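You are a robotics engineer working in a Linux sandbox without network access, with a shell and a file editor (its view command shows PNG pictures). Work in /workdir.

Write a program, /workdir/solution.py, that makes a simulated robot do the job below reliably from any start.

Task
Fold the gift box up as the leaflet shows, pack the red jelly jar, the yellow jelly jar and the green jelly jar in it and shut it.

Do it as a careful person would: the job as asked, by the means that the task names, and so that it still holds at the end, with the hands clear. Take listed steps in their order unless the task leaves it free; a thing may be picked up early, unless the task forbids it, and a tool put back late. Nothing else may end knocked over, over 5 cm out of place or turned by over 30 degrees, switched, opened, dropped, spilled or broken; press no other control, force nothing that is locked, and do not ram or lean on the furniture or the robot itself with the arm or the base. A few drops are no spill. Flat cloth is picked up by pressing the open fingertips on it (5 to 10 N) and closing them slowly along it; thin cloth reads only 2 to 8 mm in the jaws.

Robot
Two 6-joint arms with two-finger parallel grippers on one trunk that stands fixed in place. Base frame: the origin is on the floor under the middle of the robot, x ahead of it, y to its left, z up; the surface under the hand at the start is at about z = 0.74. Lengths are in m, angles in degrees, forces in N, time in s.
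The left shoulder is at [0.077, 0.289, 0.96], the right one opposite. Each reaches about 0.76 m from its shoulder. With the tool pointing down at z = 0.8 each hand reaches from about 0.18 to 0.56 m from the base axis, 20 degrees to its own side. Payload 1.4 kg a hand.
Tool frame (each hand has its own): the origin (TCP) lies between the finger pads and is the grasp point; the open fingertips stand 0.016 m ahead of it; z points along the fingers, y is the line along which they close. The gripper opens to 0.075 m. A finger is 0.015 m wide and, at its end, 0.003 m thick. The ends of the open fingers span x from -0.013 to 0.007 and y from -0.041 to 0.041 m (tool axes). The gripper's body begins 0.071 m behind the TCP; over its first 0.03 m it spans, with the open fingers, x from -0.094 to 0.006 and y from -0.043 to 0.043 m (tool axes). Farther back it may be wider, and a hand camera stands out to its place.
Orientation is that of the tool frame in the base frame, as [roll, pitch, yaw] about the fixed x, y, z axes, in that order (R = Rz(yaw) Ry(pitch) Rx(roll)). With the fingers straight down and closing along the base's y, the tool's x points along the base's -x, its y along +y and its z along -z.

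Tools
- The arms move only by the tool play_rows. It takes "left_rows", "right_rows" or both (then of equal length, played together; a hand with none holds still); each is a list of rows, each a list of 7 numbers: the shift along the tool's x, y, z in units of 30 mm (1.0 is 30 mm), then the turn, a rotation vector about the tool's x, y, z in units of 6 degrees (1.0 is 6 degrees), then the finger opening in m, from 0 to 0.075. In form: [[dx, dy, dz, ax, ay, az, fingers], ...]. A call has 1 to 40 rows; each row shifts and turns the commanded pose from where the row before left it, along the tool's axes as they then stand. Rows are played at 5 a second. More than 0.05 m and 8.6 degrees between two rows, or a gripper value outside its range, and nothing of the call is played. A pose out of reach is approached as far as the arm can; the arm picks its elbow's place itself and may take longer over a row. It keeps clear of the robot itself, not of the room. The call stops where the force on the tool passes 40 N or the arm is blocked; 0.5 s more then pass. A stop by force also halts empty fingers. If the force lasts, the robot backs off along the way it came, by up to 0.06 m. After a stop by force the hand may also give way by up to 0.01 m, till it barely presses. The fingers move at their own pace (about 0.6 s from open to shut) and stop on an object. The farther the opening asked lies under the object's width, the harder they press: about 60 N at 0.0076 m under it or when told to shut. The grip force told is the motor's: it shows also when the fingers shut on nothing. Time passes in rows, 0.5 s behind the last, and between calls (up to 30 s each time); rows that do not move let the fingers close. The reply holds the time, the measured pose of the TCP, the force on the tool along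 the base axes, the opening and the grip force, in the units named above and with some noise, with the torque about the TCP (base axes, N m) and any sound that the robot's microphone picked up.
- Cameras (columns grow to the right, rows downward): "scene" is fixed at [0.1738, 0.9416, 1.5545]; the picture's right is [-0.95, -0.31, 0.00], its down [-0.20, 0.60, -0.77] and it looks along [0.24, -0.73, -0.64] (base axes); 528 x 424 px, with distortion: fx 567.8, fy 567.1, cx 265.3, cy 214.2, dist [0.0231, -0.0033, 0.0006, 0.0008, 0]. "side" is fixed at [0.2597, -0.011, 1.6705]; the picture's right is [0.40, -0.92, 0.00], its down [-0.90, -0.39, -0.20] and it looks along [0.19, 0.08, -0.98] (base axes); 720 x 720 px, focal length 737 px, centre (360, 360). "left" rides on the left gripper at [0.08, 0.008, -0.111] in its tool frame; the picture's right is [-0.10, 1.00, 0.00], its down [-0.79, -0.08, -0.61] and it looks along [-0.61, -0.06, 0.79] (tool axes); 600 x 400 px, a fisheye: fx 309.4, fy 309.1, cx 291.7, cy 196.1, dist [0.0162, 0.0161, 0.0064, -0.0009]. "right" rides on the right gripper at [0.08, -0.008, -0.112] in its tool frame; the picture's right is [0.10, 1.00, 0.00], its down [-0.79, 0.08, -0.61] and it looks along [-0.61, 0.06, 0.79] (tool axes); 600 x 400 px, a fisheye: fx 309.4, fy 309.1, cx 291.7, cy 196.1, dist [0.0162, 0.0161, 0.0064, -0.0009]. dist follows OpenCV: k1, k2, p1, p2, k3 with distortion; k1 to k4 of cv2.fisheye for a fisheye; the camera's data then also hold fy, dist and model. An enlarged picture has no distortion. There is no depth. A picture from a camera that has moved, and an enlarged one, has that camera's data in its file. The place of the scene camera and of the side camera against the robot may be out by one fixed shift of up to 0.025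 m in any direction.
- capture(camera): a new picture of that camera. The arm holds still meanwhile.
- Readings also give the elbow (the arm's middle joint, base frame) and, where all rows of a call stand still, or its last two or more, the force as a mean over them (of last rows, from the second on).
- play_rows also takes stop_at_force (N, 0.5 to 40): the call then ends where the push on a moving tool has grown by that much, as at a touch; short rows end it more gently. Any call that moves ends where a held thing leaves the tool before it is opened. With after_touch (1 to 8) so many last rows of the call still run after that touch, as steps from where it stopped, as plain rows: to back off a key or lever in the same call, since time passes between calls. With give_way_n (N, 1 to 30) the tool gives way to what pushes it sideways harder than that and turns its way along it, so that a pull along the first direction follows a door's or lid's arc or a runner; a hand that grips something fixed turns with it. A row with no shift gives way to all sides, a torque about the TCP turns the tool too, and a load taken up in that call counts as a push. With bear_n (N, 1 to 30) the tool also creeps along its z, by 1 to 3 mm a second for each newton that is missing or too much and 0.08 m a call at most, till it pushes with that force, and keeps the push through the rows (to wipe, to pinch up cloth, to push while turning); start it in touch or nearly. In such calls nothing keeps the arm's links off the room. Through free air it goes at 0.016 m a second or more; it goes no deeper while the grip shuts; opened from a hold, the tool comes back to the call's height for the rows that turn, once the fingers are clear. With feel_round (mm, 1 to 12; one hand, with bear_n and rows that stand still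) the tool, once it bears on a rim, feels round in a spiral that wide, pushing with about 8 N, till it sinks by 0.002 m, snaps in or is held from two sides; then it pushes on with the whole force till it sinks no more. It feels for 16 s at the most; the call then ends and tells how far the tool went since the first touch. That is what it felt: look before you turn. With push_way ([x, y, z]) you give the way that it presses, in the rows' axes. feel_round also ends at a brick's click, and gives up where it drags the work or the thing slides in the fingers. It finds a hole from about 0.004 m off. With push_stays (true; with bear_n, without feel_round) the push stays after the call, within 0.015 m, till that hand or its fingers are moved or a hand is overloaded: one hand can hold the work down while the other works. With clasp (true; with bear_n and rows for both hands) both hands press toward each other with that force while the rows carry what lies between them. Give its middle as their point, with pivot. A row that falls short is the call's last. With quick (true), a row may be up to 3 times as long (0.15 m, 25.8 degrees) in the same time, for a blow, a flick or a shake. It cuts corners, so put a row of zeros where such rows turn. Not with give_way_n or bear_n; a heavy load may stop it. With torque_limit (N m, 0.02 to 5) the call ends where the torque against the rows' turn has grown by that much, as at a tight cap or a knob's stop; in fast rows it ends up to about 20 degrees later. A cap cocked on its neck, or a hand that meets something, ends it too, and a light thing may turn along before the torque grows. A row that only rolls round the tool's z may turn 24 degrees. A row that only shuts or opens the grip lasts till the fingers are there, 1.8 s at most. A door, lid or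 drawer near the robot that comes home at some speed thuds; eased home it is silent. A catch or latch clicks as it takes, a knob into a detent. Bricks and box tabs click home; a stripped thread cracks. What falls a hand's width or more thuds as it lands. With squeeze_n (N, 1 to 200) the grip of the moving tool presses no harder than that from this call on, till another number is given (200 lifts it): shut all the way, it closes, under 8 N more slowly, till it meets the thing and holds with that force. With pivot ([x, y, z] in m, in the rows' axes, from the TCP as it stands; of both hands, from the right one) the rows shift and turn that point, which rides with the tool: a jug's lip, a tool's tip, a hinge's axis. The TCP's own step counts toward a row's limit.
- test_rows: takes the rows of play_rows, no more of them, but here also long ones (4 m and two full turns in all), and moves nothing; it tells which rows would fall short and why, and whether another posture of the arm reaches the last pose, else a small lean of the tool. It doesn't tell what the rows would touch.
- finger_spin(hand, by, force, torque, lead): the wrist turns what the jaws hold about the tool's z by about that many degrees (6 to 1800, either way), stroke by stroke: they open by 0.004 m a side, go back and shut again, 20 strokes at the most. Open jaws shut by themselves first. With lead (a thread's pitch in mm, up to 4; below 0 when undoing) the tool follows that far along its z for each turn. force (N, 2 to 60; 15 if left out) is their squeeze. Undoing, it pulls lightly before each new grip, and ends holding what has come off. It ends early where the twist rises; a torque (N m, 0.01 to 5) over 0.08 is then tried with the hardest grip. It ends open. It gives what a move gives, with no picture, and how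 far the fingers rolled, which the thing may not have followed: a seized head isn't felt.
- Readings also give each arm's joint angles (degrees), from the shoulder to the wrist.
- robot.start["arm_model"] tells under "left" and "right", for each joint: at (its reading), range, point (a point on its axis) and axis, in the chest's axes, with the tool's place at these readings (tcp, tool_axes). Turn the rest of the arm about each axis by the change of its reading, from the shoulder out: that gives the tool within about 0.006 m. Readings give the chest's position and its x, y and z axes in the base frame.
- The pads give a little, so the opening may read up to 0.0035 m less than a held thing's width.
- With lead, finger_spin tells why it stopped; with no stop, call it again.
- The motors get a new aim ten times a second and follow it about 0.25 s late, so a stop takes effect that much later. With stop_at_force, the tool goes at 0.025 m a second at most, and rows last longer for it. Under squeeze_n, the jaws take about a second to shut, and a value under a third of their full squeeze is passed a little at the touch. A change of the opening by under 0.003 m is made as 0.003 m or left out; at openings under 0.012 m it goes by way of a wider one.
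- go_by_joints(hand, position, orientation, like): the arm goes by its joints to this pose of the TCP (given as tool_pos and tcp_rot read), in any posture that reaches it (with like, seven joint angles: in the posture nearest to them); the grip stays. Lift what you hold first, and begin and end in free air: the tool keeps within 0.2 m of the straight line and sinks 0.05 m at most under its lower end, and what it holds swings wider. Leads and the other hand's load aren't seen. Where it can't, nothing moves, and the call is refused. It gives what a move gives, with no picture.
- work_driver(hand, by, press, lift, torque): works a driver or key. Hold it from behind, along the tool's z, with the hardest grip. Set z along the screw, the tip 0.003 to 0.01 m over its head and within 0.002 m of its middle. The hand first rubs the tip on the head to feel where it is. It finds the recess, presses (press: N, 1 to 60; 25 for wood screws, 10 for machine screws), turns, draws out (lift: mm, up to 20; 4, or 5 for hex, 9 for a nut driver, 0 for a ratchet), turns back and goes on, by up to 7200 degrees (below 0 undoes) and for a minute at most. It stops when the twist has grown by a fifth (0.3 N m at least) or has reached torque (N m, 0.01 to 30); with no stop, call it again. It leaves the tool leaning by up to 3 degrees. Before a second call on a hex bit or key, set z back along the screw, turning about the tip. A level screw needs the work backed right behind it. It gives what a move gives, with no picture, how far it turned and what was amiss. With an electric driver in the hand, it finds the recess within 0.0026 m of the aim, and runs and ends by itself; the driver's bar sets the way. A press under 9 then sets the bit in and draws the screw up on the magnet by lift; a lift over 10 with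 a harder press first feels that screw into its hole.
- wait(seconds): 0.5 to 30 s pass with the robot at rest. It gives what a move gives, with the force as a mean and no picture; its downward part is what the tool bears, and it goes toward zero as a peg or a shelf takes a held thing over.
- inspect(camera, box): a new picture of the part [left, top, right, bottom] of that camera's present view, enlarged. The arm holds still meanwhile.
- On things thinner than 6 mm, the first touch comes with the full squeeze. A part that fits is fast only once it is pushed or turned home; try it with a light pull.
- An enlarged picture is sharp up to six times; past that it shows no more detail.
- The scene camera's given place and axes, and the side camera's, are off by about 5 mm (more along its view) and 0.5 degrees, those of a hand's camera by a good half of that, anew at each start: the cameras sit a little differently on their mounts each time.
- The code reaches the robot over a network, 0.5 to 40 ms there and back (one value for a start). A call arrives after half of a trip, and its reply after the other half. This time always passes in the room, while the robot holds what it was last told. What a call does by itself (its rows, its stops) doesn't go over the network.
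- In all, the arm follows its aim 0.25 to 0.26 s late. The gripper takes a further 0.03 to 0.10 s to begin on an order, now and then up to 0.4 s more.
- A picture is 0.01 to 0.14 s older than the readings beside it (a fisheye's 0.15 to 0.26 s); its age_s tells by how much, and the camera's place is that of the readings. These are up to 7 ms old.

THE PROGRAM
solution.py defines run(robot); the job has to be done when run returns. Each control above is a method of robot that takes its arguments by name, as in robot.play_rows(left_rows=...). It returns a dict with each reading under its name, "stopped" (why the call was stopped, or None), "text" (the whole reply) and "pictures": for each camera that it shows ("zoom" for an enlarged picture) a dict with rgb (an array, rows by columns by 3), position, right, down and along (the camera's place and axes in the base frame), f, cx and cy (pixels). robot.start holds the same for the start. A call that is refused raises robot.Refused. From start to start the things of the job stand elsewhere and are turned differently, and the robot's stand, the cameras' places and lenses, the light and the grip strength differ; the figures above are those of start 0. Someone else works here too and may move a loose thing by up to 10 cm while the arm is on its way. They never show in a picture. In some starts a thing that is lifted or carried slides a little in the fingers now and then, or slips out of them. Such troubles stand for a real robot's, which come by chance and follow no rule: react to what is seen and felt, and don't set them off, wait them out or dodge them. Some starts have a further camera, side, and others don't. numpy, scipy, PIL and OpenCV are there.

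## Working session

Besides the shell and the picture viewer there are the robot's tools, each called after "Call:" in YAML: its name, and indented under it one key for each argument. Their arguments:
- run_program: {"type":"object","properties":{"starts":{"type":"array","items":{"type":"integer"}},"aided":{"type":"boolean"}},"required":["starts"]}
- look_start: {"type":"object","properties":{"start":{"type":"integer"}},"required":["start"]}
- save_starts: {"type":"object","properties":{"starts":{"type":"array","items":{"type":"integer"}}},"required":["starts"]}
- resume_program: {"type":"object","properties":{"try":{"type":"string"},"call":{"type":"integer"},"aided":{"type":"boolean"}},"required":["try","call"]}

Start 0 reads:
clock: 0.0
left_tool_pos: [0.3153, 0.1046, 0.9566]
left_tcp_rot: [-179.9, -0.5, 179.7]
left_ft_force: [-0.4, 0.2, 0.1]
left_wrist_torque: [0.01, 0.03, 0.0]
left_opening: 0.0751
left_gripper_force: 0.1
left_joint angles: [33.0, 19.3, 0.0, 87.4, 73.7, 89.7, 32.7]
left_elbow: [0.15, 0.2421, 1.209]
right_tool_pos: [0.284, -0.1765, 1.0093]
right_tcp_rot: [179.6, 0.3, -179.9]
right_ft_force: [0.7, -1.0, -0.3]
right_wrist_torque: [-0.03, 0.0, 0.01]
right_opening: 0.0751
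right_gripper_force: 0.1
right_joint angles: [24.6, 4.9, 0.0, 92.7, 82.0, 89.7, 24.4]
right_elbow: [0.0991, -0.282, 1.2229]
chest position: [0.0, -0.0001, 0.9601]
chest axes: [[1.0, -0.0004, 0.0], [0.0004, 1.0, 0.0], [0.0, 0.0, 1.0]]
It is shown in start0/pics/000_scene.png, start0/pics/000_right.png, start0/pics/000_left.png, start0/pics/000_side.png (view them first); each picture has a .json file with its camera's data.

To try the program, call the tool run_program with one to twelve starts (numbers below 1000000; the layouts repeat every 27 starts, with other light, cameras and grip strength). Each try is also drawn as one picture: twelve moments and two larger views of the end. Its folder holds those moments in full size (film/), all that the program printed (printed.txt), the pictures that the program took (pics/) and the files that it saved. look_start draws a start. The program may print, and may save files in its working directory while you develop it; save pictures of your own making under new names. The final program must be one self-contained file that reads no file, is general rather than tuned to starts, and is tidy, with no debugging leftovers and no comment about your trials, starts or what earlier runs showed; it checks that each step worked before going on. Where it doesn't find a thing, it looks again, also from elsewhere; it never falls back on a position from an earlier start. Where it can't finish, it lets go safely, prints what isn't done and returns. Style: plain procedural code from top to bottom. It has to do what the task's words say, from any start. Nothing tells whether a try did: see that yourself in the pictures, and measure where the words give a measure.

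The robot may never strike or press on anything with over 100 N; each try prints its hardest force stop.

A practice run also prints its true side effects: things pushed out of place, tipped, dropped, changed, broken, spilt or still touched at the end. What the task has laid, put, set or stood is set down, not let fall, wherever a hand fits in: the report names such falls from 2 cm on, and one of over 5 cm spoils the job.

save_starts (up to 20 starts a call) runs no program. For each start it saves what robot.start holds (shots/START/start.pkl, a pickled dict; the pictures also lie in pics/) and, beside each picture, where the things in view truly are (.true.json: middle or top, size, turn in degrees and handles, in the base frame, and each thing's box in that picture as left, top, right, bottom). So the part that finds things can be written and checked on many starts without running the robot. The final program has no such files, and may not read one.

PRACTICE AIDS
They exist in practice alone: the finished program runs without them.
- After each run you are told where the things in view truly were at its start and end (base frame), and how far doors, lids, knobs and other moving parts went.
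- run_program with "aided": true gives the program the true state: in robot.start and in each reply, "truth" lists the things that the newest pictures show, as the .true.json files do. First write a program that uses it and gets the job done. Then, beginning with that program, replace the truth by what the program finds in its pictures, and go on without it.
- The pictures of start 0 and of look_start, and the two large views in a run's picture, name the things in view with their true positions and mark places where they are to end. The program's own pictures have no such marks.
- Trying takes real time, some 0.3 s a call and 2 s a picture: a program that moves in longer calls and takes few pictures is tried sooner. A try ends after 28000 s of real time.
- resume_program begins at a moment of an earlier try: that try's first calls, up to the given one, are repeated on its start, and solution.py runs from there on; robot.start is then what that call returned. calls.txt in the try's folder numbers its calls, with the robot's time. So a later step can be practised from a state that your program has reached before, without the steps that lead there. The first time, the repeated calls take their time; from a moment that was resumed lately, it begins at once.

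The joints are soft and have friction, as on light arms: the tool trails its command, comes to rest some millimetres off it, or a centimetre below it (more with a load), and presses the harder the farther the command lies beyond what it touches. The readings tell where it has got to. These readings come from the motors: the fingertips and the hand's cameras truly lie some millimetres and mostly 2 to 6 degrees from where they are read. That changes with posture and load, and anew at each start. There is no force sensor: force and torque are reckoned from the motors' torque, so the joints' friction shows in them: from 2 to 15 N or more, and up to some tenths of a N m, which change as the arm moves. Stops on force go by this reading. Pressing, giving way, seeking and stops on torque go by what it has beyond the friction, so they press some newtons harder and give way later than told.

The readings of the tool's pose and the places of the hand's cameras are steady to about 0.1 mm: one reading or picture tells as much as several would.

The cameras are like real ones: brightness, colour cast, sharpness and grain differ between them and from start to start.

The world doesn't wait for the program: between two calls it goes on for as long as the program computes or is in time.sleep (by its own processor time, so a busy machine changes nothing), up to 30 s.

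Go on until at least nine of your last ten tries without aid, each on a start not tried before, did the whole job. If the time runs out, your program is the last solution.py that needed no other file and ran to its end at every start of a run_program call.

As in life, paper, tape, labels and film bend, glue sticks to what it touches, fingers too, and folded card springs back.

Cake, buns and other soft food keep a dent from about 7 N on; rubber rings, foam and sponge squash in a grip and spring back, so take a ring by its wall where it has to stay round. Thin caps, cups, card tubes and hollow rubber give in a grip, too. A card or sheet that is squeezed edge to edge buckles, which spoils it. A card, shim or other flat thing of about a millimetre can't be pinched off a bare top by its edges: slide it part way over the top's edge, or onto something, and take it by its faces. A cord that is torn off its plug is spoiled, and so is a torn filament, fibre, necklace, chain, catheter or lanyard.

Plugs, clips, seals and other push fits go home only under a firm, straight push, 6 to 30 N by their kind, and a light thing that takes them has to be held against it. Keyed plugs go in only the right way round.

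```bash
cd /workdir; ls -laR . | head -50; cat start0/pics/*.json; nproc; free -g; python3 -V
```

```text
.:
total 16
drwxr-xr-x  4 agent agent 4096 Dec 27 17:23 .
drwxr-xr-x 22 root  root  4096 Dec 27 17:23 ..
drwxr-xr-x  2 agent agent 4096 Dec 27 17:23 pics
drwxr-xr-x  3 agent agent 4096 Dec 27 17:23 start0

./pics:
total 8
drwxr-xr-x 2 agent agent 4096 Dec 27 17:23 .
drwxr-xr-x 4 agent agent 4096 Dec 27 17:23 ..

./start0:
total 12
drwxr-xr-x 3 agent agent 4096 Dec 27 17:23 .
drwxr-xr-x 4 agent agent 4096 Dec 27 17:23 ..
drwxr-xr-x 2 agent agent 4096 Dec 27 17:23 pics

./start0/pics:
total 1696
drwxr-xr-x 2 agent agent   4096 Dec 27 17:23 .
drwxr-xr-x 3 agent agent   4096 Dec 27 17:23 ..
-rw-r--r-- 1 agent agent    275 Jan  1  1970 000_left.json
-rw-r--r-- 1 agent agent 329224 Jan  1  1970 000_left.png
-rw-r--r-- 1 agent agent    273 Jan  1  1970 000_right.json
-rw-r--r-- 1 agent agent 341798 Jan  1  1970 000_right.png
-rw-r--r-- 1 agent agent    277 Jan  1  1970 000_scene.json
-rw-r--r-- 1 agent agent 280143 Jan  1  1970 000_scene.png
-rw-r--r-- 1 agent agent    196 Jan  1  1970 000_side.json
-rw-r--r-- 1 agent agent 752062 Jan  1  1970 000_side.png
{"position": [0.2373, 0.1134, 1.0693], "right": [0.1047, 0.9945, -0.0025], "down": [0.791, -0.0818, 0.6063], "along": [0.6028, -0.0655, -0.7952], "f": 309.4, "cx": 291.7, "cy": 196.1, "fy": 309.1, "dist": [0.0162, 0.0161, 0.0064, -0.0009], "model": "fisheye", "age_s": 0.206}{"position": [0.2039, -0.1848, 1.1209], "right": [-0.0976, 0.9952, 0.0067], "down": [0.784, 0.0727, 0.6164], "along": [0.613, 0.0654, -0.7875], "f": 309.4, "cx": 291.7, "cy": 196.1, "fy": 309.1, "dist": [0.0162, 0.0161, 0.0064, -0.0009], "model": "fisheye", "age_s": 0.201}{"position": [0.1738, 0.9416, 1.5545], "right": [-0.9516, -0.3074, 0.0], "down":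 [-0.1954, 0.6046, -0.7722], "along": [0.2374, -0.7348, -0.6354], "f": 567.8, "cx": 265.3, "cy": 214.2, "fy": 567.1, "dist": [0.0231, -0.0033, 0.0006, 0.0008, 0], "model": "radial", "age_s": 0.093}{"position": [0.2597, -0.011, 1.6705], "right": [0.3967, -0.918, 0.0], "down": [-0.8987, -0.3883, -0.2037], "along": [0.1869, 0.0808, -0.979], "f": 737.2, "cx": 360.0, "cy": 360.0, "age_s": 0.062}2
               total        used        free      shared  buff/cache   available
Mem:               3           0           3           0           0           3
Swap:              0           0           0
Python 3.13.15
```

View /workdir/start0/pics/000_scene.png

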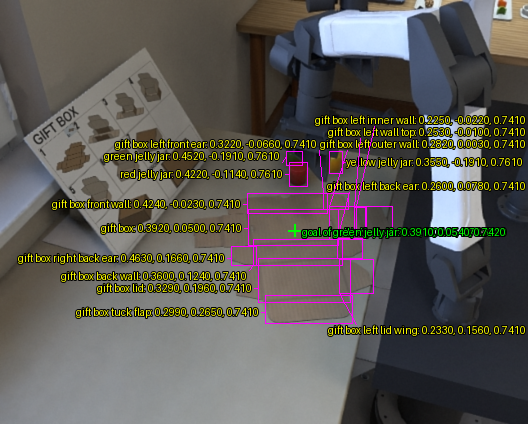

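View /workdir/start0/pics/000_side.png

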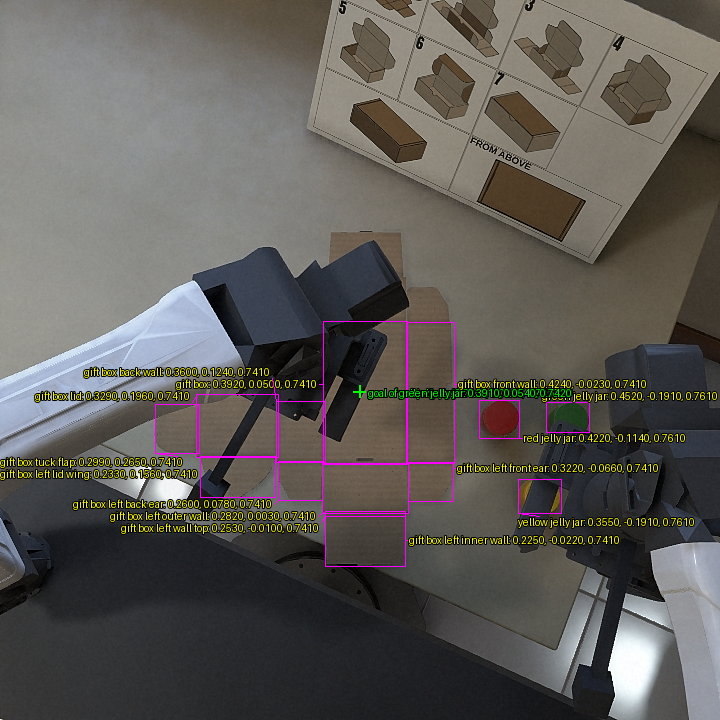

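View /workdir/start0/pics/000_left.png

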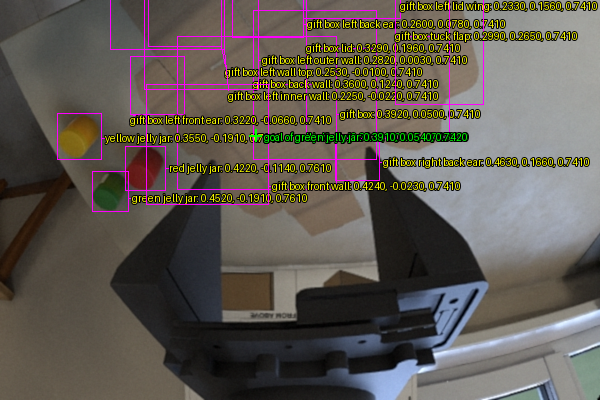

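View /workdir/start0/pics/000_right.png

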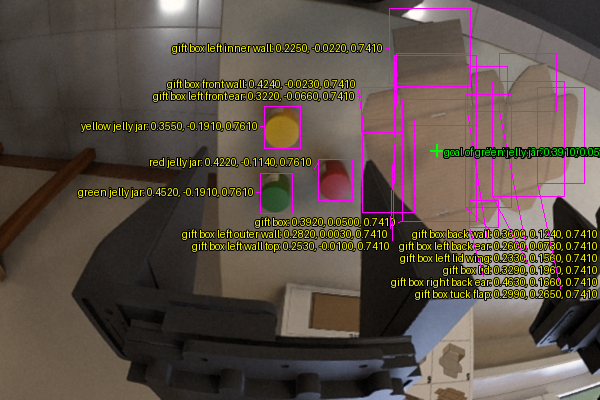

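Call:
save_starts:
  starts: [0,1,2,3,4,5,6,7,8,9,10,11,12,13,14,15,16,17,18,19]

```text
shots/0: start.pkl, pics/000_scene.true.json, pics/000_right.true.json, pics/000_left.true.json, pics/000_side.true.json
shots/1: start.pkl, pics/000_scene.true.json, pics/000_right.true.json, pics/000_left.true.json, pics/000_side.true.json
shots/2: start.pkl, pics/000_scene.true.json, pics/000_right.true.json, pics/000_left.true.json, pics/000_side.true.json
shots/3: start.pkl, pics/000_scene.true.json, pics/000_right.true.json, pics/000_left.true.json, pics/000_side.true.json
shots/4: start.pkl, pics/000_scene.true.json, pics/000_right.true.json, pics/000_left.true.json, pics/000_side.true.json
shots/5: start.pkl, pics/000_scene.true.json, pics/000_right.true.json, pics/000_left.true.json, pics/000_side.true.json
shots/6: start.pkl, pics/000_scene.true.json, pics/000_right.true.json, pics/000_left.true.json, pics/000_side.true.json
shots/7: start.pkl, pics/000_scene.true.json, pics/000_right.true.json, pics/000_left.true.json, pics/000_side.true.json
shots/8: start.pkl, pics/000_scene.true.json, pics/000_right.true.json, pics/000_left.true.json, pics/000_side.true.json
shots/9: start.pkl, pics/000_scene.true.json, pics/000_right.true.json, pics/000_left.true.json, pics/000_side.true.json
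shots/10: start.pkl, pics/000_scene.true.json, pics/000_right.true.json, pics/000_left.true.json, pics/000_side.true.json
shots/11: start.pkl, pics/000_scene.true.json, pics/000_right.true.json, pics/000_left.true.json, pics/000_side.true.json
shots/12: start.pkl, pics/000_scene.true.json, pics/000_right.true.json, pics/000_left.true.json, pics/000_side.true.json
shots/13: start.pkl, pics/000_scene.true.json, pics/000_right.true.json, pics/000_left.true.json, pics/000_side.true.json
shots/14: start.pkl, pics/000_scene.true.json, pics/000_right.true.json, pics/000_left.true.json, pics/000_side.true.json
shots/15: start.pkl, pics/000_scene.true.json, pics/000_right.true.json, pics/000_left.true.json, pics/000_side.true.json
shots/16: start.pkl, pics/000_scene.true.json, pics/000_right.true.json, pics/000_left.true.json, pics/000_side.true.json
shots/17: start.pkl, pics/000_scene.true.json, pics/000_right.true.json, pics/000_left.true.json, pics/000_side.true.json
shots/18: start.pkl, pics/000_scene.true.json, pics/000_right.true.json, pics/000_left.true.json, pics/000_side.true.json
shots/19: start.pkl, pics/000_scene.true.json, pics/000_right.true.json, pics/000_left.true.json, pics/000_side.true.json
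```

Call:
save_starts:
  starts: [20,21,22,23,24,25,26]

```text
shots/20: start.pkl, pics/000_scene.true.json, pics/000_right.true.json, pics/000_left.true.json, pics/000_side.true.json
shots/21: start.pkl, pics/000_scene.true.json, pics/000_right.true.json, pics/000_left.true.json, pics/000_side.true.json
shots/22: start.pkl, pics/000_scene.true.json, pics/000_right.true.json, pics/000_left.true.json, pics/000_side.true.json
shots/23: start.pkl, pics/000_scene.true.json, pics/000_right.true.json, pics/000_left.true.json, pics/000_side.true.json
shots/24: start.pkl, pics/000_scene.true.json, pics/000_right.true.json, pics/000_left.true.json, pics/000_side.true.json
shots/25: start.pkl, pics/000_scene.true.json, pics/000_right.true.json, pics/000_left.true.json, pics/000_side.true.json
shots/26: start.pkl, pics/000_scene.true.json, pics/000_right.true.json, pics/000_left.true.json, pics/000_side.true.json
```

```bash
cd /workdir; ls -la shots/0 shots/0/pics; cat shots/0/pics/000_side.true.json; python3 -c "
import pickle
d=pickle.load(open('shots/0/start.pkl','rb'))
for k,v in d.items():
    if k=='pictures':
        for c,p in v.items(): print(c,{a:(b if a!='rgb' else b.shape) for a,b in p.items()})
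    else: print(k,':',v)
"; ls shots/*/pics/*side.png | wc -l
```

```text
shots/0:
total 3600
drwxr-xr-x  3 agent agent    4096 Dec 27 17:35 .
drwxr-xr-x 29 agent agent    4096 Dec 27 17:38 ..
drwxr-xr-x  2 agent agent    4096 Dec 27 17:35 pics
-rw-r--r--  1 agent agent 3672159 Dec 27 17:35 start.pkl

shots/0/pics:
total 1656
drwxr-xr-x 2 agent agent   4096 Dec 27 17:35 .
drwxr-xr-x 3 agent agent   4096 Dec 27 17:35 ..
-rw-r--r-- 1 agent agent    275 Jan  1  1970 000_left.json
-rw-r--r-- 1 agent agent 307100 Jan  1  1970 000_left.png
-rw-r--r-- 1 agent agent   3360 Jan  1  1970 000_left.true.json
-rw-r--r-- 1 agent agent    273 Jan  1  1970 000_right.json
-rw-r--r-- 1 agent agent 325209 Jan  1  1970 000_right.png
-rw-r--r-- 1 agent agent   3358 Jan  1  1970 000_right.true.json
-rw-r--r-- 1 agent agent    277 Jan  1  1970 000_scene.json
-rw-r--r-- 1 agent agent 257719 Jan  1  1970 000_scene.png
-rw-r--r-- 1 agent agent   3371 Jan  1  1970 000_scene.true.json
-rw-r--r-- 1 agent agent    196 Jan  1  1970 000_side.json
-rw-r--r-- 1 agent agent 761428 Jan  1  1970 000_side.png
-rw-r--r-- 1 agent agent   3342 Jan  1  1970 000_side.true.json
{"time_s": 0.0, "things": [{"name": "gift box", "centre": [0.392, 0.05, 0.741], "size": [0.181, 0.102, 0.002], "yaw": 23.0, "tilt": 0, "foot_top_z": [0.74, 0.742], "box": [323, 321, 407, 464]}, {"name": "red jelly jar", "centre": [0.422, -0.114, 0.761], "size": [0.042, 0.042, 0.042], "yaw": 20.0, "tilt": 0, "foot_top_z": [0.74, 0.782], "box": [479, 400, 519, 438]}, {"name": "gift box inside", "top": [0.391, 0.054, 0.742], "size": [0.142, 0.076], "yaw": 23.0}, {"name": "yellow jelly jar", "centre": [0.355, -0.191, 0.761], "size": [0.042, 0.042, 0.042], "yaw": -20.0, "tilt": 0, "foot_top_z": [0.74, 0.782], "box": [518, 479, 561, 513]}, {"name":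 "green jelly jar", "centre": [0.452, -0.191, 0.761], "size": [0.042, 0.042, 0.042], "yaw": -27.0, "tilt": 0, "foot_top_z": [0.74, 0.782], "box": [546, 402, 589, 432]}, {"name": "gift box back wall", "centre": [0.36, 0.124, 0.741], "moves": "turns", "axis": [0.92, 0.4, 0.0], "pivot": [0.372, 0.097, 0.741], "now": 0.0, "shut_open": [90.0, 0.0], "box": [276, 401, 325, 462]}, {"name": "gift box left back ear", "centre": [0.26, 0.078, 0.741], "handles": [[0.246, 0.068, 0.741]], "moves": "turns", "axis": [-0.4, 0.92, 0.0], "pivot": [0.279, 0.089, 0.741], "now": -0.0, "shut_open": [90.0, 0.0], "box": [278, 461, 322, 500]}, {"name": "gift box left lid wing", "centre": [0.233, 0.156, 0.741], "handles": [[0.21, 0.157, 0.741]], "moves": "turns", "axis": [-0.4, 0.92, 0.0], "pivot": [0.254, 0.162, 0.741], "now": -0.0, "shut_open": [90.0, 0.0], "box": [200, 456, 275, 497]}, {"name": "gift box lid", "centre": [0.329, 0.196, 0.741], "moves": "turns", "axis": [0.92, 0.4, 0.0], "pivot": [0.349, 0.15, 0.741], "now": -0.0, "shut_open": [90.0, 0.0], "box": [196, 394, 278, 457]}, {"name": "gift box left outer wall", "centre": [0.282, 0.003, 0.741], "moves": "turns", "axis": [-0.4, 0.92, 0.0], "pivot": [0.309, 0.014, 0.741], "now": 0.0, "shut_open": [90.0, 0.0], "box": [322, 463, 408, 513]}, {"name": "gift box left wall top", "centre": [0.253, -0.01, 0.741], "moves": "turns", "axis": [-0.4, 0.92, 0.0], "pivot": [0.256, -0.009, 0.741], "now": -0.0, "shut_open": [90.0, 0.0], "box": [325, 511, 405, 516]}, {"name": "gift box left inner wall", "centre": [0.225, -0.022, 0.741], "handles": [[0.206, -0.03, 0.741]], "moves": "turns", "axis": [-0.4, 0.92, 0.0], "pivot": [0.251, -0.011, 0.741], "now": -0.0, "shut_open": [90.0, 0.0], "box": [325, 516, 405, 566]}, {"name": "gift box left front ear", "centre":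 [0.322, -0.066, 0.741], "handles": [[0.305, -0.069, 0.741]], "moves": "turns", "axis": [-0.4, 0.92, 0.0], "pivot": [0.343, -0.059, 0.741], "now": -0.0, "shut_open": [90.0, 0.0], "box": [408, 462, 453, 501]}, {"name": "gift box front wall", "centre": [0.424, -0.023, 0.741], "moves": "turns", "axis": [-0.92, -0.4, 0.0], "pivot": [0.412, 0.003, 0.741], "now": -0.0, "shut_open": [90.0, 0.0], "box": [406, 322, 454, 463]}, {"name": "gift box right back ear", "centre": [0.463, 0.166, 0.741], "handles": [[0.48, 0.169, 0.741]], "moves": "turns", "axis": [0.4, -0.92, 0.0], "pivot": [0.441, 0.159, 0.741], "now": -0.0, "shut_open": [90.0, 0.0]}, {"name": "gift box tuck flap", "centre": [0.299, 0.265, 0.741], "handles": [[0.292, 0.282, 0.741]], "moves": "turns", "axis": [0.92, 0.4, 0.0], "pivot": [0.309, 0.242, 0.741], "now": 0.0, "shut_open": [90.0, 0.0], "box": [155, 404, 199, 453]}]}stopped : None
text : clock: 0.0
left_tool_pos: [0.3153, 0.1046, 0.9566]
left_tcp_rot: [-179.9, -0.5, 179.7]
left_ft_force: [-0.4, 0.2, 0.1]
left_wrist_torque: [0.01, 0.03, 0.0]
left_opening: 0.0751
left_gripper_force: 0.1
left_joint angles: [33.0, 19.3, 0.0, 87.4, 73.7, 89.7, 32.7]
left_elbow: [0.15, 0.2421, 1.209]
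right_tool_pos: [0.284, -0.1765, 1.0093]
right_tcp_rot: [179.6, 0.3, -179.9]
right_ft_force: [0.7, -1.0, -0.3]
right_wrist_torque: [-0.03, 0.0, 0.01]
right_opening: 0.0751
right_gripper_force: 0.1
right_joint angles: [24.6, 4.9, 0.0, 92.7, 82.0, 89.7, 24.4]
right_elbow: [0.0991, -0.282, 1.2229]
chest position: [0.0, -0.0001, 0.9601]
chest axes: [[1.0, -0.0004, 0.0], [0.0004, 1.0, 0.0], [0.0, 0.0, 1.0]]
clock : 0.0
left_tool_pos : [0.3153, 0.1046, 0.9566]
left_tcp_rot : [-179.9, -0.5, 179.7]
left_ft_force : [-0.4, 0.2, 0.1]
left_wrist_torque : [0.01, 0.03, 0.0]
left_opening : 0.0751
left_gripper_force : 0.1
left_joint angles : [33.0, 19.3, 0.0, 87.4, 73.7, 89.7, 32.7]
left_elbow : [0.15, 0.2421, 1.209]
right_tool_pos : [0.284, -0.1765, 1.0093]
right_tcp_rot : [179.6, 0.3, -179.9]
right_ft_force : [0.7, -1.0, -0.3]
right_wrist_torque : [-0.03, 0.0, 0.01]
right_opening : 0.0751
right_gripper_force : 0.1
right_joint angles : [24.6, 4.9, 0.0, 92.7, 82.0, 89.7, 24.4]
right_elbow : [0.0991, -0.282, 1.2229]
chest position : [0.0, -0.0001, 0.9601]
chest axes : [[1.0, -0.0004, 0.0], [0.0004, 1.0, 0.0], [0.0, 0.0, 1.0]]
scene {'position': array([0.1738, 0.9416, 1.5545]), 'right': array([-0.9516, -0.3074,  0.    ]), 'down': array([-0.1954,  0.6046, -0.7722]), 'along': array([ 0.2374, -0.7348, -0.6354]), 'f': 567.8, 'cx': 265.3, 'cy': 214.2, 'fy': 567.1, 'dist': array([ 0.0231, -0.0033,  0.0006,  0.0008,  0.    ]), 'model': 'radial', 'age_s': 0.093, 'rgb': (424, 528, 3)}
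right {'position': array([ 0.2039, -0.1848,  1.1209]), 'right': array([-0.0976,  0.9952,  0.0067]), 'down': array([0.784 , 0.0727, 0.6164]), 'along': array([ 0.613 ,  0.0654, -0.7875]), 'f': 309.4, 'cx': 291.7, 'cy': 196.1, 'fy': 309.1, 'dist': array([ 0.0162,  0.0161,  0.0064, -0.0009]), 'model': 'fisheye', 'age_s': 0.201, 'rgb': (400, 600, 3)}
left {'position': array([0.2373, 0.1134, 1.0693]), 'right': array([ 0.1047,  0.9945, -0.0025]), 'down': array([ 0.791 , -0.0818,  0.6063]), 'along': array([ 0.6028, -0.0655, -0.7952]), 'f': 309.4, 'cx': 291.7, 'cy': 196.1, 'fy': 309.1, 'dist': array([ 0.0162,  0.0161,  0.0064, -0.0009]), 'model': 'fisheye', 'age_s': 0.206, 'rgb': (400, 600, 3)}
side {'position': array([ 0.2597, -0.011 ,  1.6705]), 'right': array([ 0.3967, -0.918 ,  0.    ]), 'down': array([-0.8987, -0.3883, -0.2037]), 'along': array([ 0.1869,  0.0808, -0.979 ]), 'f': 737.2, 'cx': 360.0, 'cy': 360.0, 'age_s': 0.062, 'rgb': (720, 720, 3)}
arm_model : {'left': {'at': [32.99, 19.26, 0.0, 87.36, 73.7, 89.67, 32.72], 'range': [[-148.0, 173.0], [-88.0, 118.0], [0.0, 0.0], [2.0, 175.0], [-88.0, 88.0], [2.0, 178.0], [-118.0, 118.0]], 'point': [[0.06, 0.3, -0.0409], [0.0768, 0.2891, 0.0], [0.0768, 0.2891, 0.0], [0.1498, 0.2417, 0.2492], [0.3611, 0.1045, 0.2366], [0.3939, 0.0833, 0.1624], [0.3605, 0.1047, 0.1273]], 'axis': [[0.0, 0.0, -1.0], [0.5445, 0.8388, 0.0], [0.0, 0.0, 0.0], [0.5445, 0.8388, 0.0], [0.5445, 0.8388, 0.0], [0.8388, -0.5444, -0.0057], [0.0079, 0.0018, 1.0]], 'slides': [False, False, False, False, False, False, False], 'tcp': [0.3155, 0.1047, -0.0033], 'tool_axes': [[-1.0, 0.0047, 0.0079], [0.0047, 1.0, -0.0018], [-0.0079, -0.0018, -1.0]]}, 'right': {'at': [24.61, 4.95, 0.0, 92.69, 81.97, 89.73, 24.44], 'range': [[-148.0, 173.0], [-88.0, 118.0], [0.0, 0.0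], [2.0, 175.0], [-88.0, 88.0], [2.0, 178.0], [-118.0, 118.0]], 'point': [[0.06, -0.3, -0.0409], [0.0782, -0.2916, 0.0], [0.0782, -0.2916, 0.0], [0.0989, -0.2822, 0.263], [0.3269, -0.1777, 0.2899], [0.3633, -0.1611, 0.2162], [0.3275, -0.1773, 0.1806]], 'axis': [[0.0, 0.0, 1.0], [-0.4164, 0.9092, 0.0], [0.0, 0.0, 0.0], [-0.4164, 0.9092, 0.0], [-0.4164, 0.9092, 0.0], [-0.9092, -0.4164, -0.0069], [0.0044, 0.0072, -1.0]], 'slides': [False, False, False, False, False, False, False], 'tcp': [0.2841, -0.1765, 0.0494], 'tool_axes': [[-1.0, -0.0029, -0.0044], [-0.0029, 1.0, 0.0072], [0.0044, 0.0072, -1.0]]}}
27
```

```bash
cd /workdir; cat > m1.py <<'E'
import pickle, json, numpy as np, cv2
ims=[]
for s in range(27):
    t=json.load(open(f'shots/{s}/pics/000_side.true.json'))['things']
    for c in ['scene','left','right']:
        for x in json.load(open(f'shots/{s}/pics/000_{c}.true.json'))['things']:
            if x['name'] not in [a['name'] for a in t]: t.append(x)
    d={x['name']:x for x in t}
    b=d['gift box']
    print(s,b['centre'],b['size'],b['yaw'],d.get('gift box inside',{}).get('size'),[(k[:3],v['centre'][:2],v['size'][::2]) for k,v in d.items() if 'jar' in k],[k for k in d if 'jar' not in k and 'gift box' not in k])
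    ims.append(cv2.resize(cv2.imread(f'shots/{s}/pics/000_side.png'),(400,400),interpolation=cv2.INTER_AREA))
    cv2.putText(ims[-1],str(s),(5,30),0,1,(0,255,255),2)
ims.append(ims[0]*0)
for j in range(3):
    a=ims[j*9:j*9+9]
    cv2.imwrite(f'/tmp/m{j}.png',np.vstack([np.hstack(a[i*3:i*3+3]) for i in range(3)]))
E
python3 m1.py
```

```text
0 [0.392, 0.05, 0.741] [0.181, 0.102, 0.002] 23.0 [0.142, 0.076] [('red', [0.422, -0.114], [0.042, 0.042]), ('yel', [0.355, -0.191], [0.042, 0.042]), ('gre', [0.452, -0.191], [0.042, 0.042])] []
1 [0.377, 0.115, 0.741] [0.181, 0.102, 0.002] -95.0 [0.142, 0.076] [('red', [0.525, -0.103], [0.042, 0.042]), ('yel', [0.586, -0.174], [0.042, 0.042]), ('gre', [0.445, -0.146], [0.042, 0.042])] []
2 [0.489, 0.045, 0.741] [0.181, 0.102, 0.002] 70.0 [0.142, 0.076] [('red', [0.46, -0.271], [0.042, 0.042]), ('yel', [0.662, -0.293], [0.042, 0.042]), ('gre', [0.675, -0.205], [0.042, 0.042])] []
3 [0.362, 0.104, 0.741] [0.181, 0.102, 0.002] -14.0 [0.142, 0.076] [('red', [0.741, -0.065], [0.042, 0.042]), ('yel', [0.594, 0.031], [0.042, 0.042]), ('gre', [0.42, -0.099], [0.042, 0.042])] []
4 [0.389, -0.029, 0.741] [0.181, 0.102, 0.002] -40.0 [0.142, 0.076] [('red', [0.326, -0.259], [0.042, 0.042]), ('yel', [0.422, -0.205], [0.042, 0.042]), ('gre', [0.388, -0.308], [0.042, 0.042])] []
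5 [0.433, 0.043, 0.741] [0.181, 0.102, 0.002] -86.0 [0.142, 0.076] [('red', [0.265, -0.132], [0.042, 0.042]), ('yel', [0.517, -0.223], [0.042, 0.042]), ('gre', [0.581, -0.099], [0.042, 0.042])] []
6 [0.412, 0.061, 0.741] [0.181, 0.102, 0.002] -83.0 [0.142, 0.076] [('red', [0.427, -0.188], [0.042, 0.042]), ('yel', [0.366, -0.116], [0.042, 0.042]), ('gre', [0.601, -0.216], [0.042, 0.042])] []
7 [0.503, 0.073, 0.741] [0.181, 0.102, 0.002] 0.0 [0.142, 0.076] [('red', [0.437, -0.158], [0.042, 0.042]), ('yel', [0.372, -0.193], [0.042, 0.042]), ('gre', [0.565, -0.156], [0.042, 0.042])] []
8 [0.453, 0.211, 0.741] [0.181, 0.102, 0.002] -128.0 [0.142, 0.076] [('red', [0.635, -0.211], [0.042, 0.042]), ('yel', [0.415, -0.117], [0.042, 0.042]), ('gre', [0.49, -0.012], [0.042, 0.042])] []
9 [0.379, 0.145, 0.741] [0.181, 0.102, 0.002] -155.0 [0.142, 0.076] [('red', [0.3, -0.249], [0.042, 0.042]), ('yel', [0.554, -0.2], [0.042, 0.042]), ('gre', [0.393, -0.223], [0.042, 0.042])] []
10 [0.501, 0.097, 0.741] [0.181, 0.102, 0.002] -130.0 [0.142, 0.076] [('red', [0.408, -0.158], [0.042, 0.042]), ('yel', [0.517, -0.159], [0.042, 0.042]), ('gre', [0.659, -0.159], [0.042, 0.042])] []
11 [0.465, 0.181, 0.741] [0.181, 0.102, 0.002] 164.0 [0.142, 0.076] [('red', [0.523, -0.084], [0.042, 0.042]), ('yel', [0.508, -0.155], [0.042, 0.042]), ('gre', [0.6, -0.156], [0.042, 0.042])] []
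12 [0.41, -0.075, 0.741] [0.181, 0.102, 0.002] -60.0 [0.142, 0.076] [('red', [0.407, -0.231], [0.042, 0.042]), ('yel', [0.61, -0.201], [0.042, 0.042]), ('gre', [0.526, -0.318], [0.042, 0.042])] []
13 [0.431, 0.096, 0.741] [0.181, 0.102, 0.002] -43.0 [0.142, 0.076] [('red', [0.361, -0.238], [0.042, 0.042]), ('yel', [0.326, -0.147], [0.042, 0.042]), ('gre', [0.455, -0.248], [0.042, 0.042])] []
14 [0.329, 0.138, 0.741] [0.181, 0.102, 0.002] -169.0 [0.142, 0.076] [('red', [0.571, -0.176], [0.042, 0.042]), ('yel', [0.625, -0.112], [0.042, 0.042]), ('gre', [0.436, -0.138], [0.042, 0.042])] []
15 [0.368, 0.071, 0.741] [0.181, 0.102, 0.002] -94.0 [0.142, 0.076] [('red', [0.465, -0.199], [0.042, 0.042]), ('yel', [0.559, -0.166], [0.042, 0.042]), ('gre', [0.439, -0.121], [0.042, 0.042])] []
16 [0.469, 0.11, 0.741] [0.181, 0.102, 0.002] 9.0 [0.142, 0.076] [('red', [0.495, -0.151], [0.042, 0.042]), ('yel', [0.404, -0.191], [0.042, 0.042]), ('gre', [0.584, -0.109], [0.042, 0.042])] []
17 [0.32, 0.116, 0.741] [0.181, 0.102, 0.002] -20.0 [0.142, 0.076] [('red', [0.433, -0.132], [0.042, 0.042]), ('yel', [0.653, -0.187], [0.042, 0.042]), ('gre', [0.645, 0.108], [0.042, 0.042])] []
18 [0.446, 0.103, 0.741] [0.181, 0.102, 0.002] -112.0 [0.142, 0.076] [('red', [0.353, -0.189], [0.042, 0.042]), ('yel', [0.648, -0.108], [0.042, 0.042]), ('gre', [0.451, -0.12], [0.042, 0.042])] []
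19 [0.478, 0.036, 0.741] [0.181, 0.102, 0.002] -84.0 [0.142, 0.076] [('red', [0.467, -0.251], [0.042, 0.042]), ('yel', [0.615, -0.329], [0.042, 0.042]), ('gre', [0.62, -0.232], [0.042, 0.042])] []
20 [0.42, 0.295, 0.741] [0.181, 0.102, 0.002] -139.0 [0.142, 0.076] [('red', [0.553, -0.087], [0.042, 0.042]), ('yel', [0.472, -0.104], [0.042, 0.042]), ('gre', [0.385, -0.138], [0.042, 0.042])] []
21 [0.443, 0.162, 0.741] [0.181, 0.102, 0.002] -80.0 [0.142, 0.076] [('red', [0.374, -0.12], [0.042, 0.042]), ('yel', [0.363, -0.228], [0.042, 0.042]), ('gre', [0.595, -0.233], [0.042, 0.042])] []
22 [0.447, 0.056, 0.741] [0.181, 0.102, 0.002] -126.0 [0.142, 0.076] [('red', [0.582, -0.149], [0.042, 0.042]), ('yel', [0.348, -0.142], [0.042, 0.042]), ('gre', [0.623, -0.027], [0.042, 0.042])] []
23 [0.412, 0.128, 0.741] [0.181, 0.102, 0.002] -95.0 [0.142, 0.076] [('red', [0.345, -0.113], [0.042, 0.042]), ('yel', [0.459, -0.099], [0.042, 0.042]), ('gre', [0.479, -0.187], [0.042, 0.042])] []
24 [0.437, 0.171, 0.741] [0.181, 0.102, 0.002] -113.0 [0.142, 0.076] [('red', [0.408, -0.134], [0.042, 0.042]), ('yel', [0.536, -0.126], [0.042, 0.042]), ('gre', [0.62, -0.15], [0.042, 0.042])] []
25 [0.516, 0.064, 0.741] [0.181, 0.102, 0.002] 2.0 [0.142, 0.076] [('red', [0.421, -0.15], [0.042, 0.042]), ('yel', [0.527, -0.191], [0.042, 0.042]), ('gre', [0.592, -0.12], [0.042, 0.042])] []
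26 [0.438, 0.107, 0.741] [0.181, 0.102, 0.002] 45.0 [0.142, 0.076] [('red', [0.297, -0.134], [0.042, 0.042]), ('yel', [0.401, -0.128], [0.042, 0.042]), ('gre', [0.334, -0.242], [0.042, 0.042])] []
```

View /tmp/m0.png

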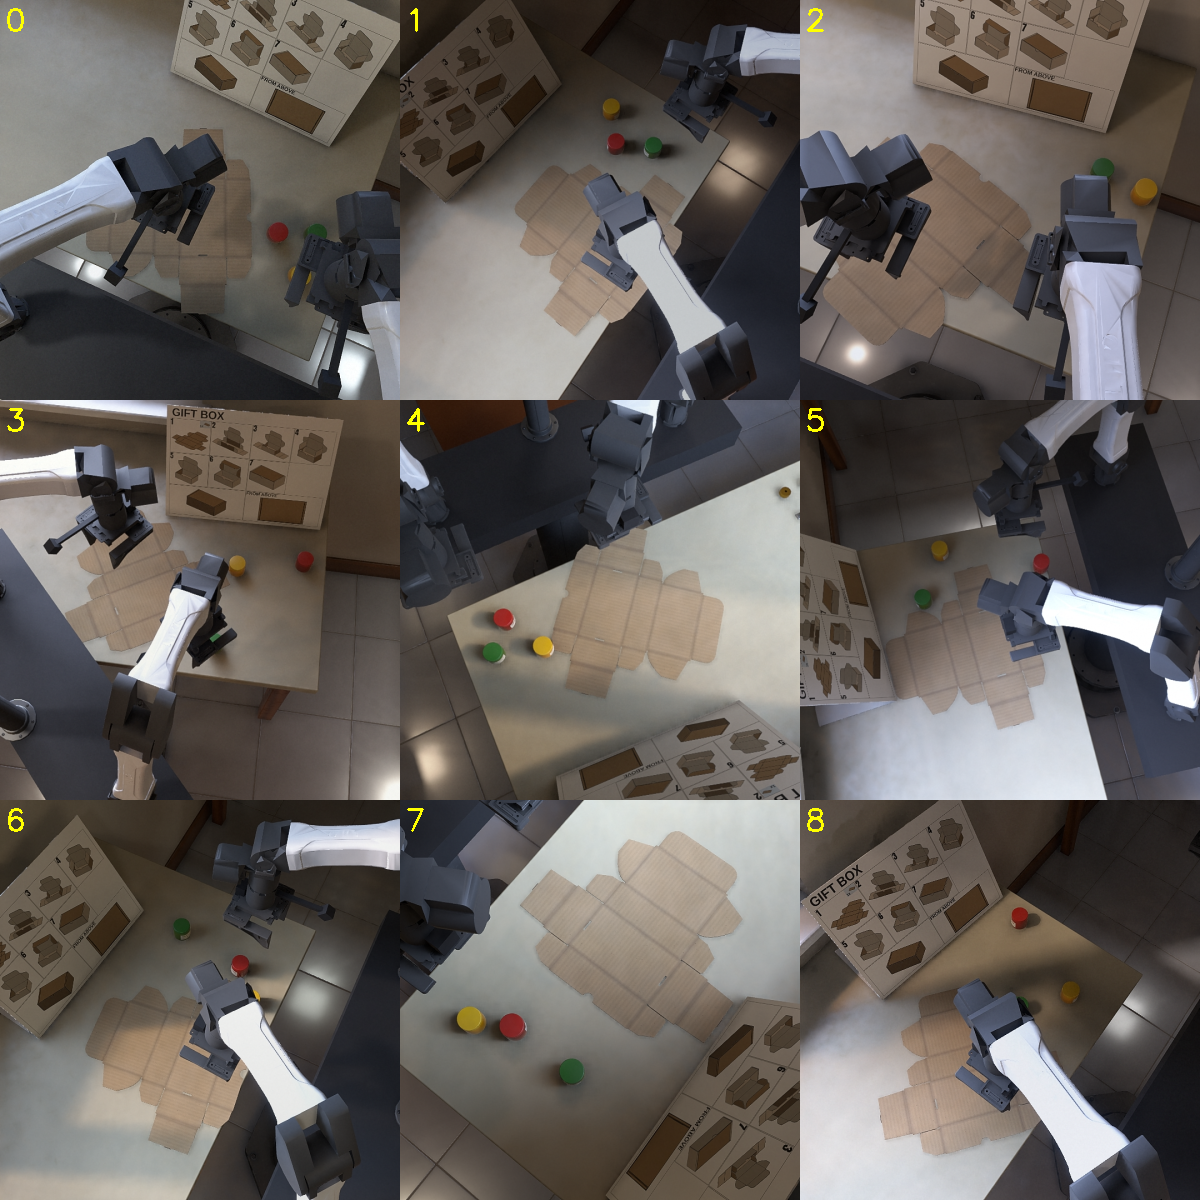

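View /tmp/m1.png

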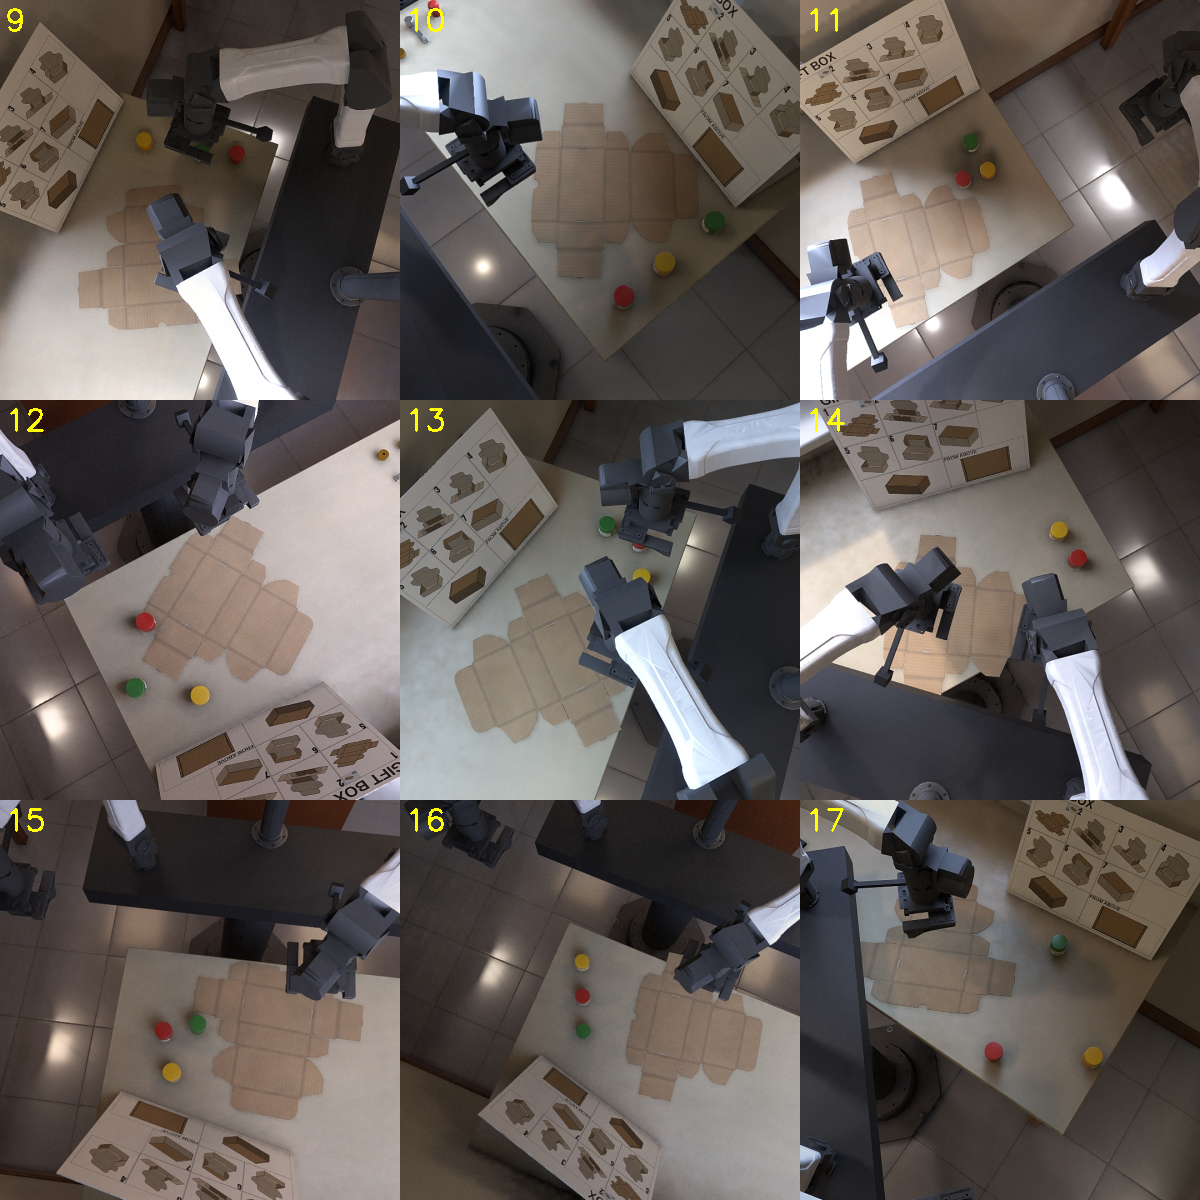

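View /tmp/m2.png

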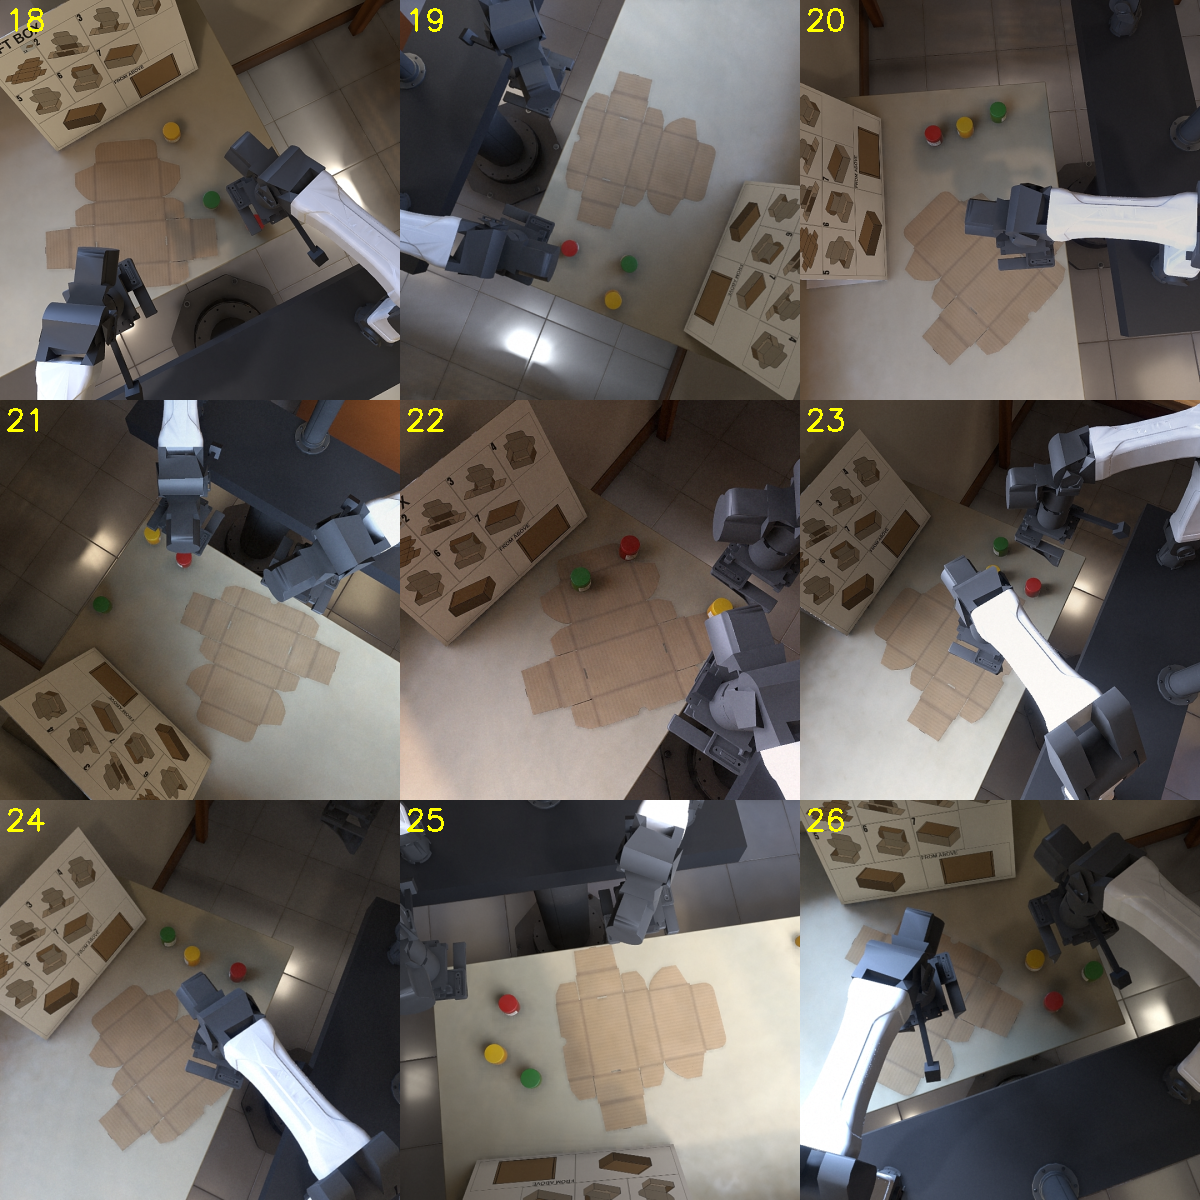

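```bash
cd /workdir; cat > solution.py <<'E'
import numpy as np, pickle
def run(robot):
    print(dir(robot))
    s=robot.start
    print(s.keys())
    p=s['left_tool_pos']
    boxes={'a':[[300,0,620,240],[300,10,460,130],[440,10,600,130],[300,90,460,210],[440,110,600,230]]}
    for b in boxes['a']:
        r=robot.inspect(camera='side',box=b)
        print(r['text'],{k:(v if k!='rgb' else v.shape) for k,v in r['pictures']['zoom'].items()})
E
```

```text
(no output)
```

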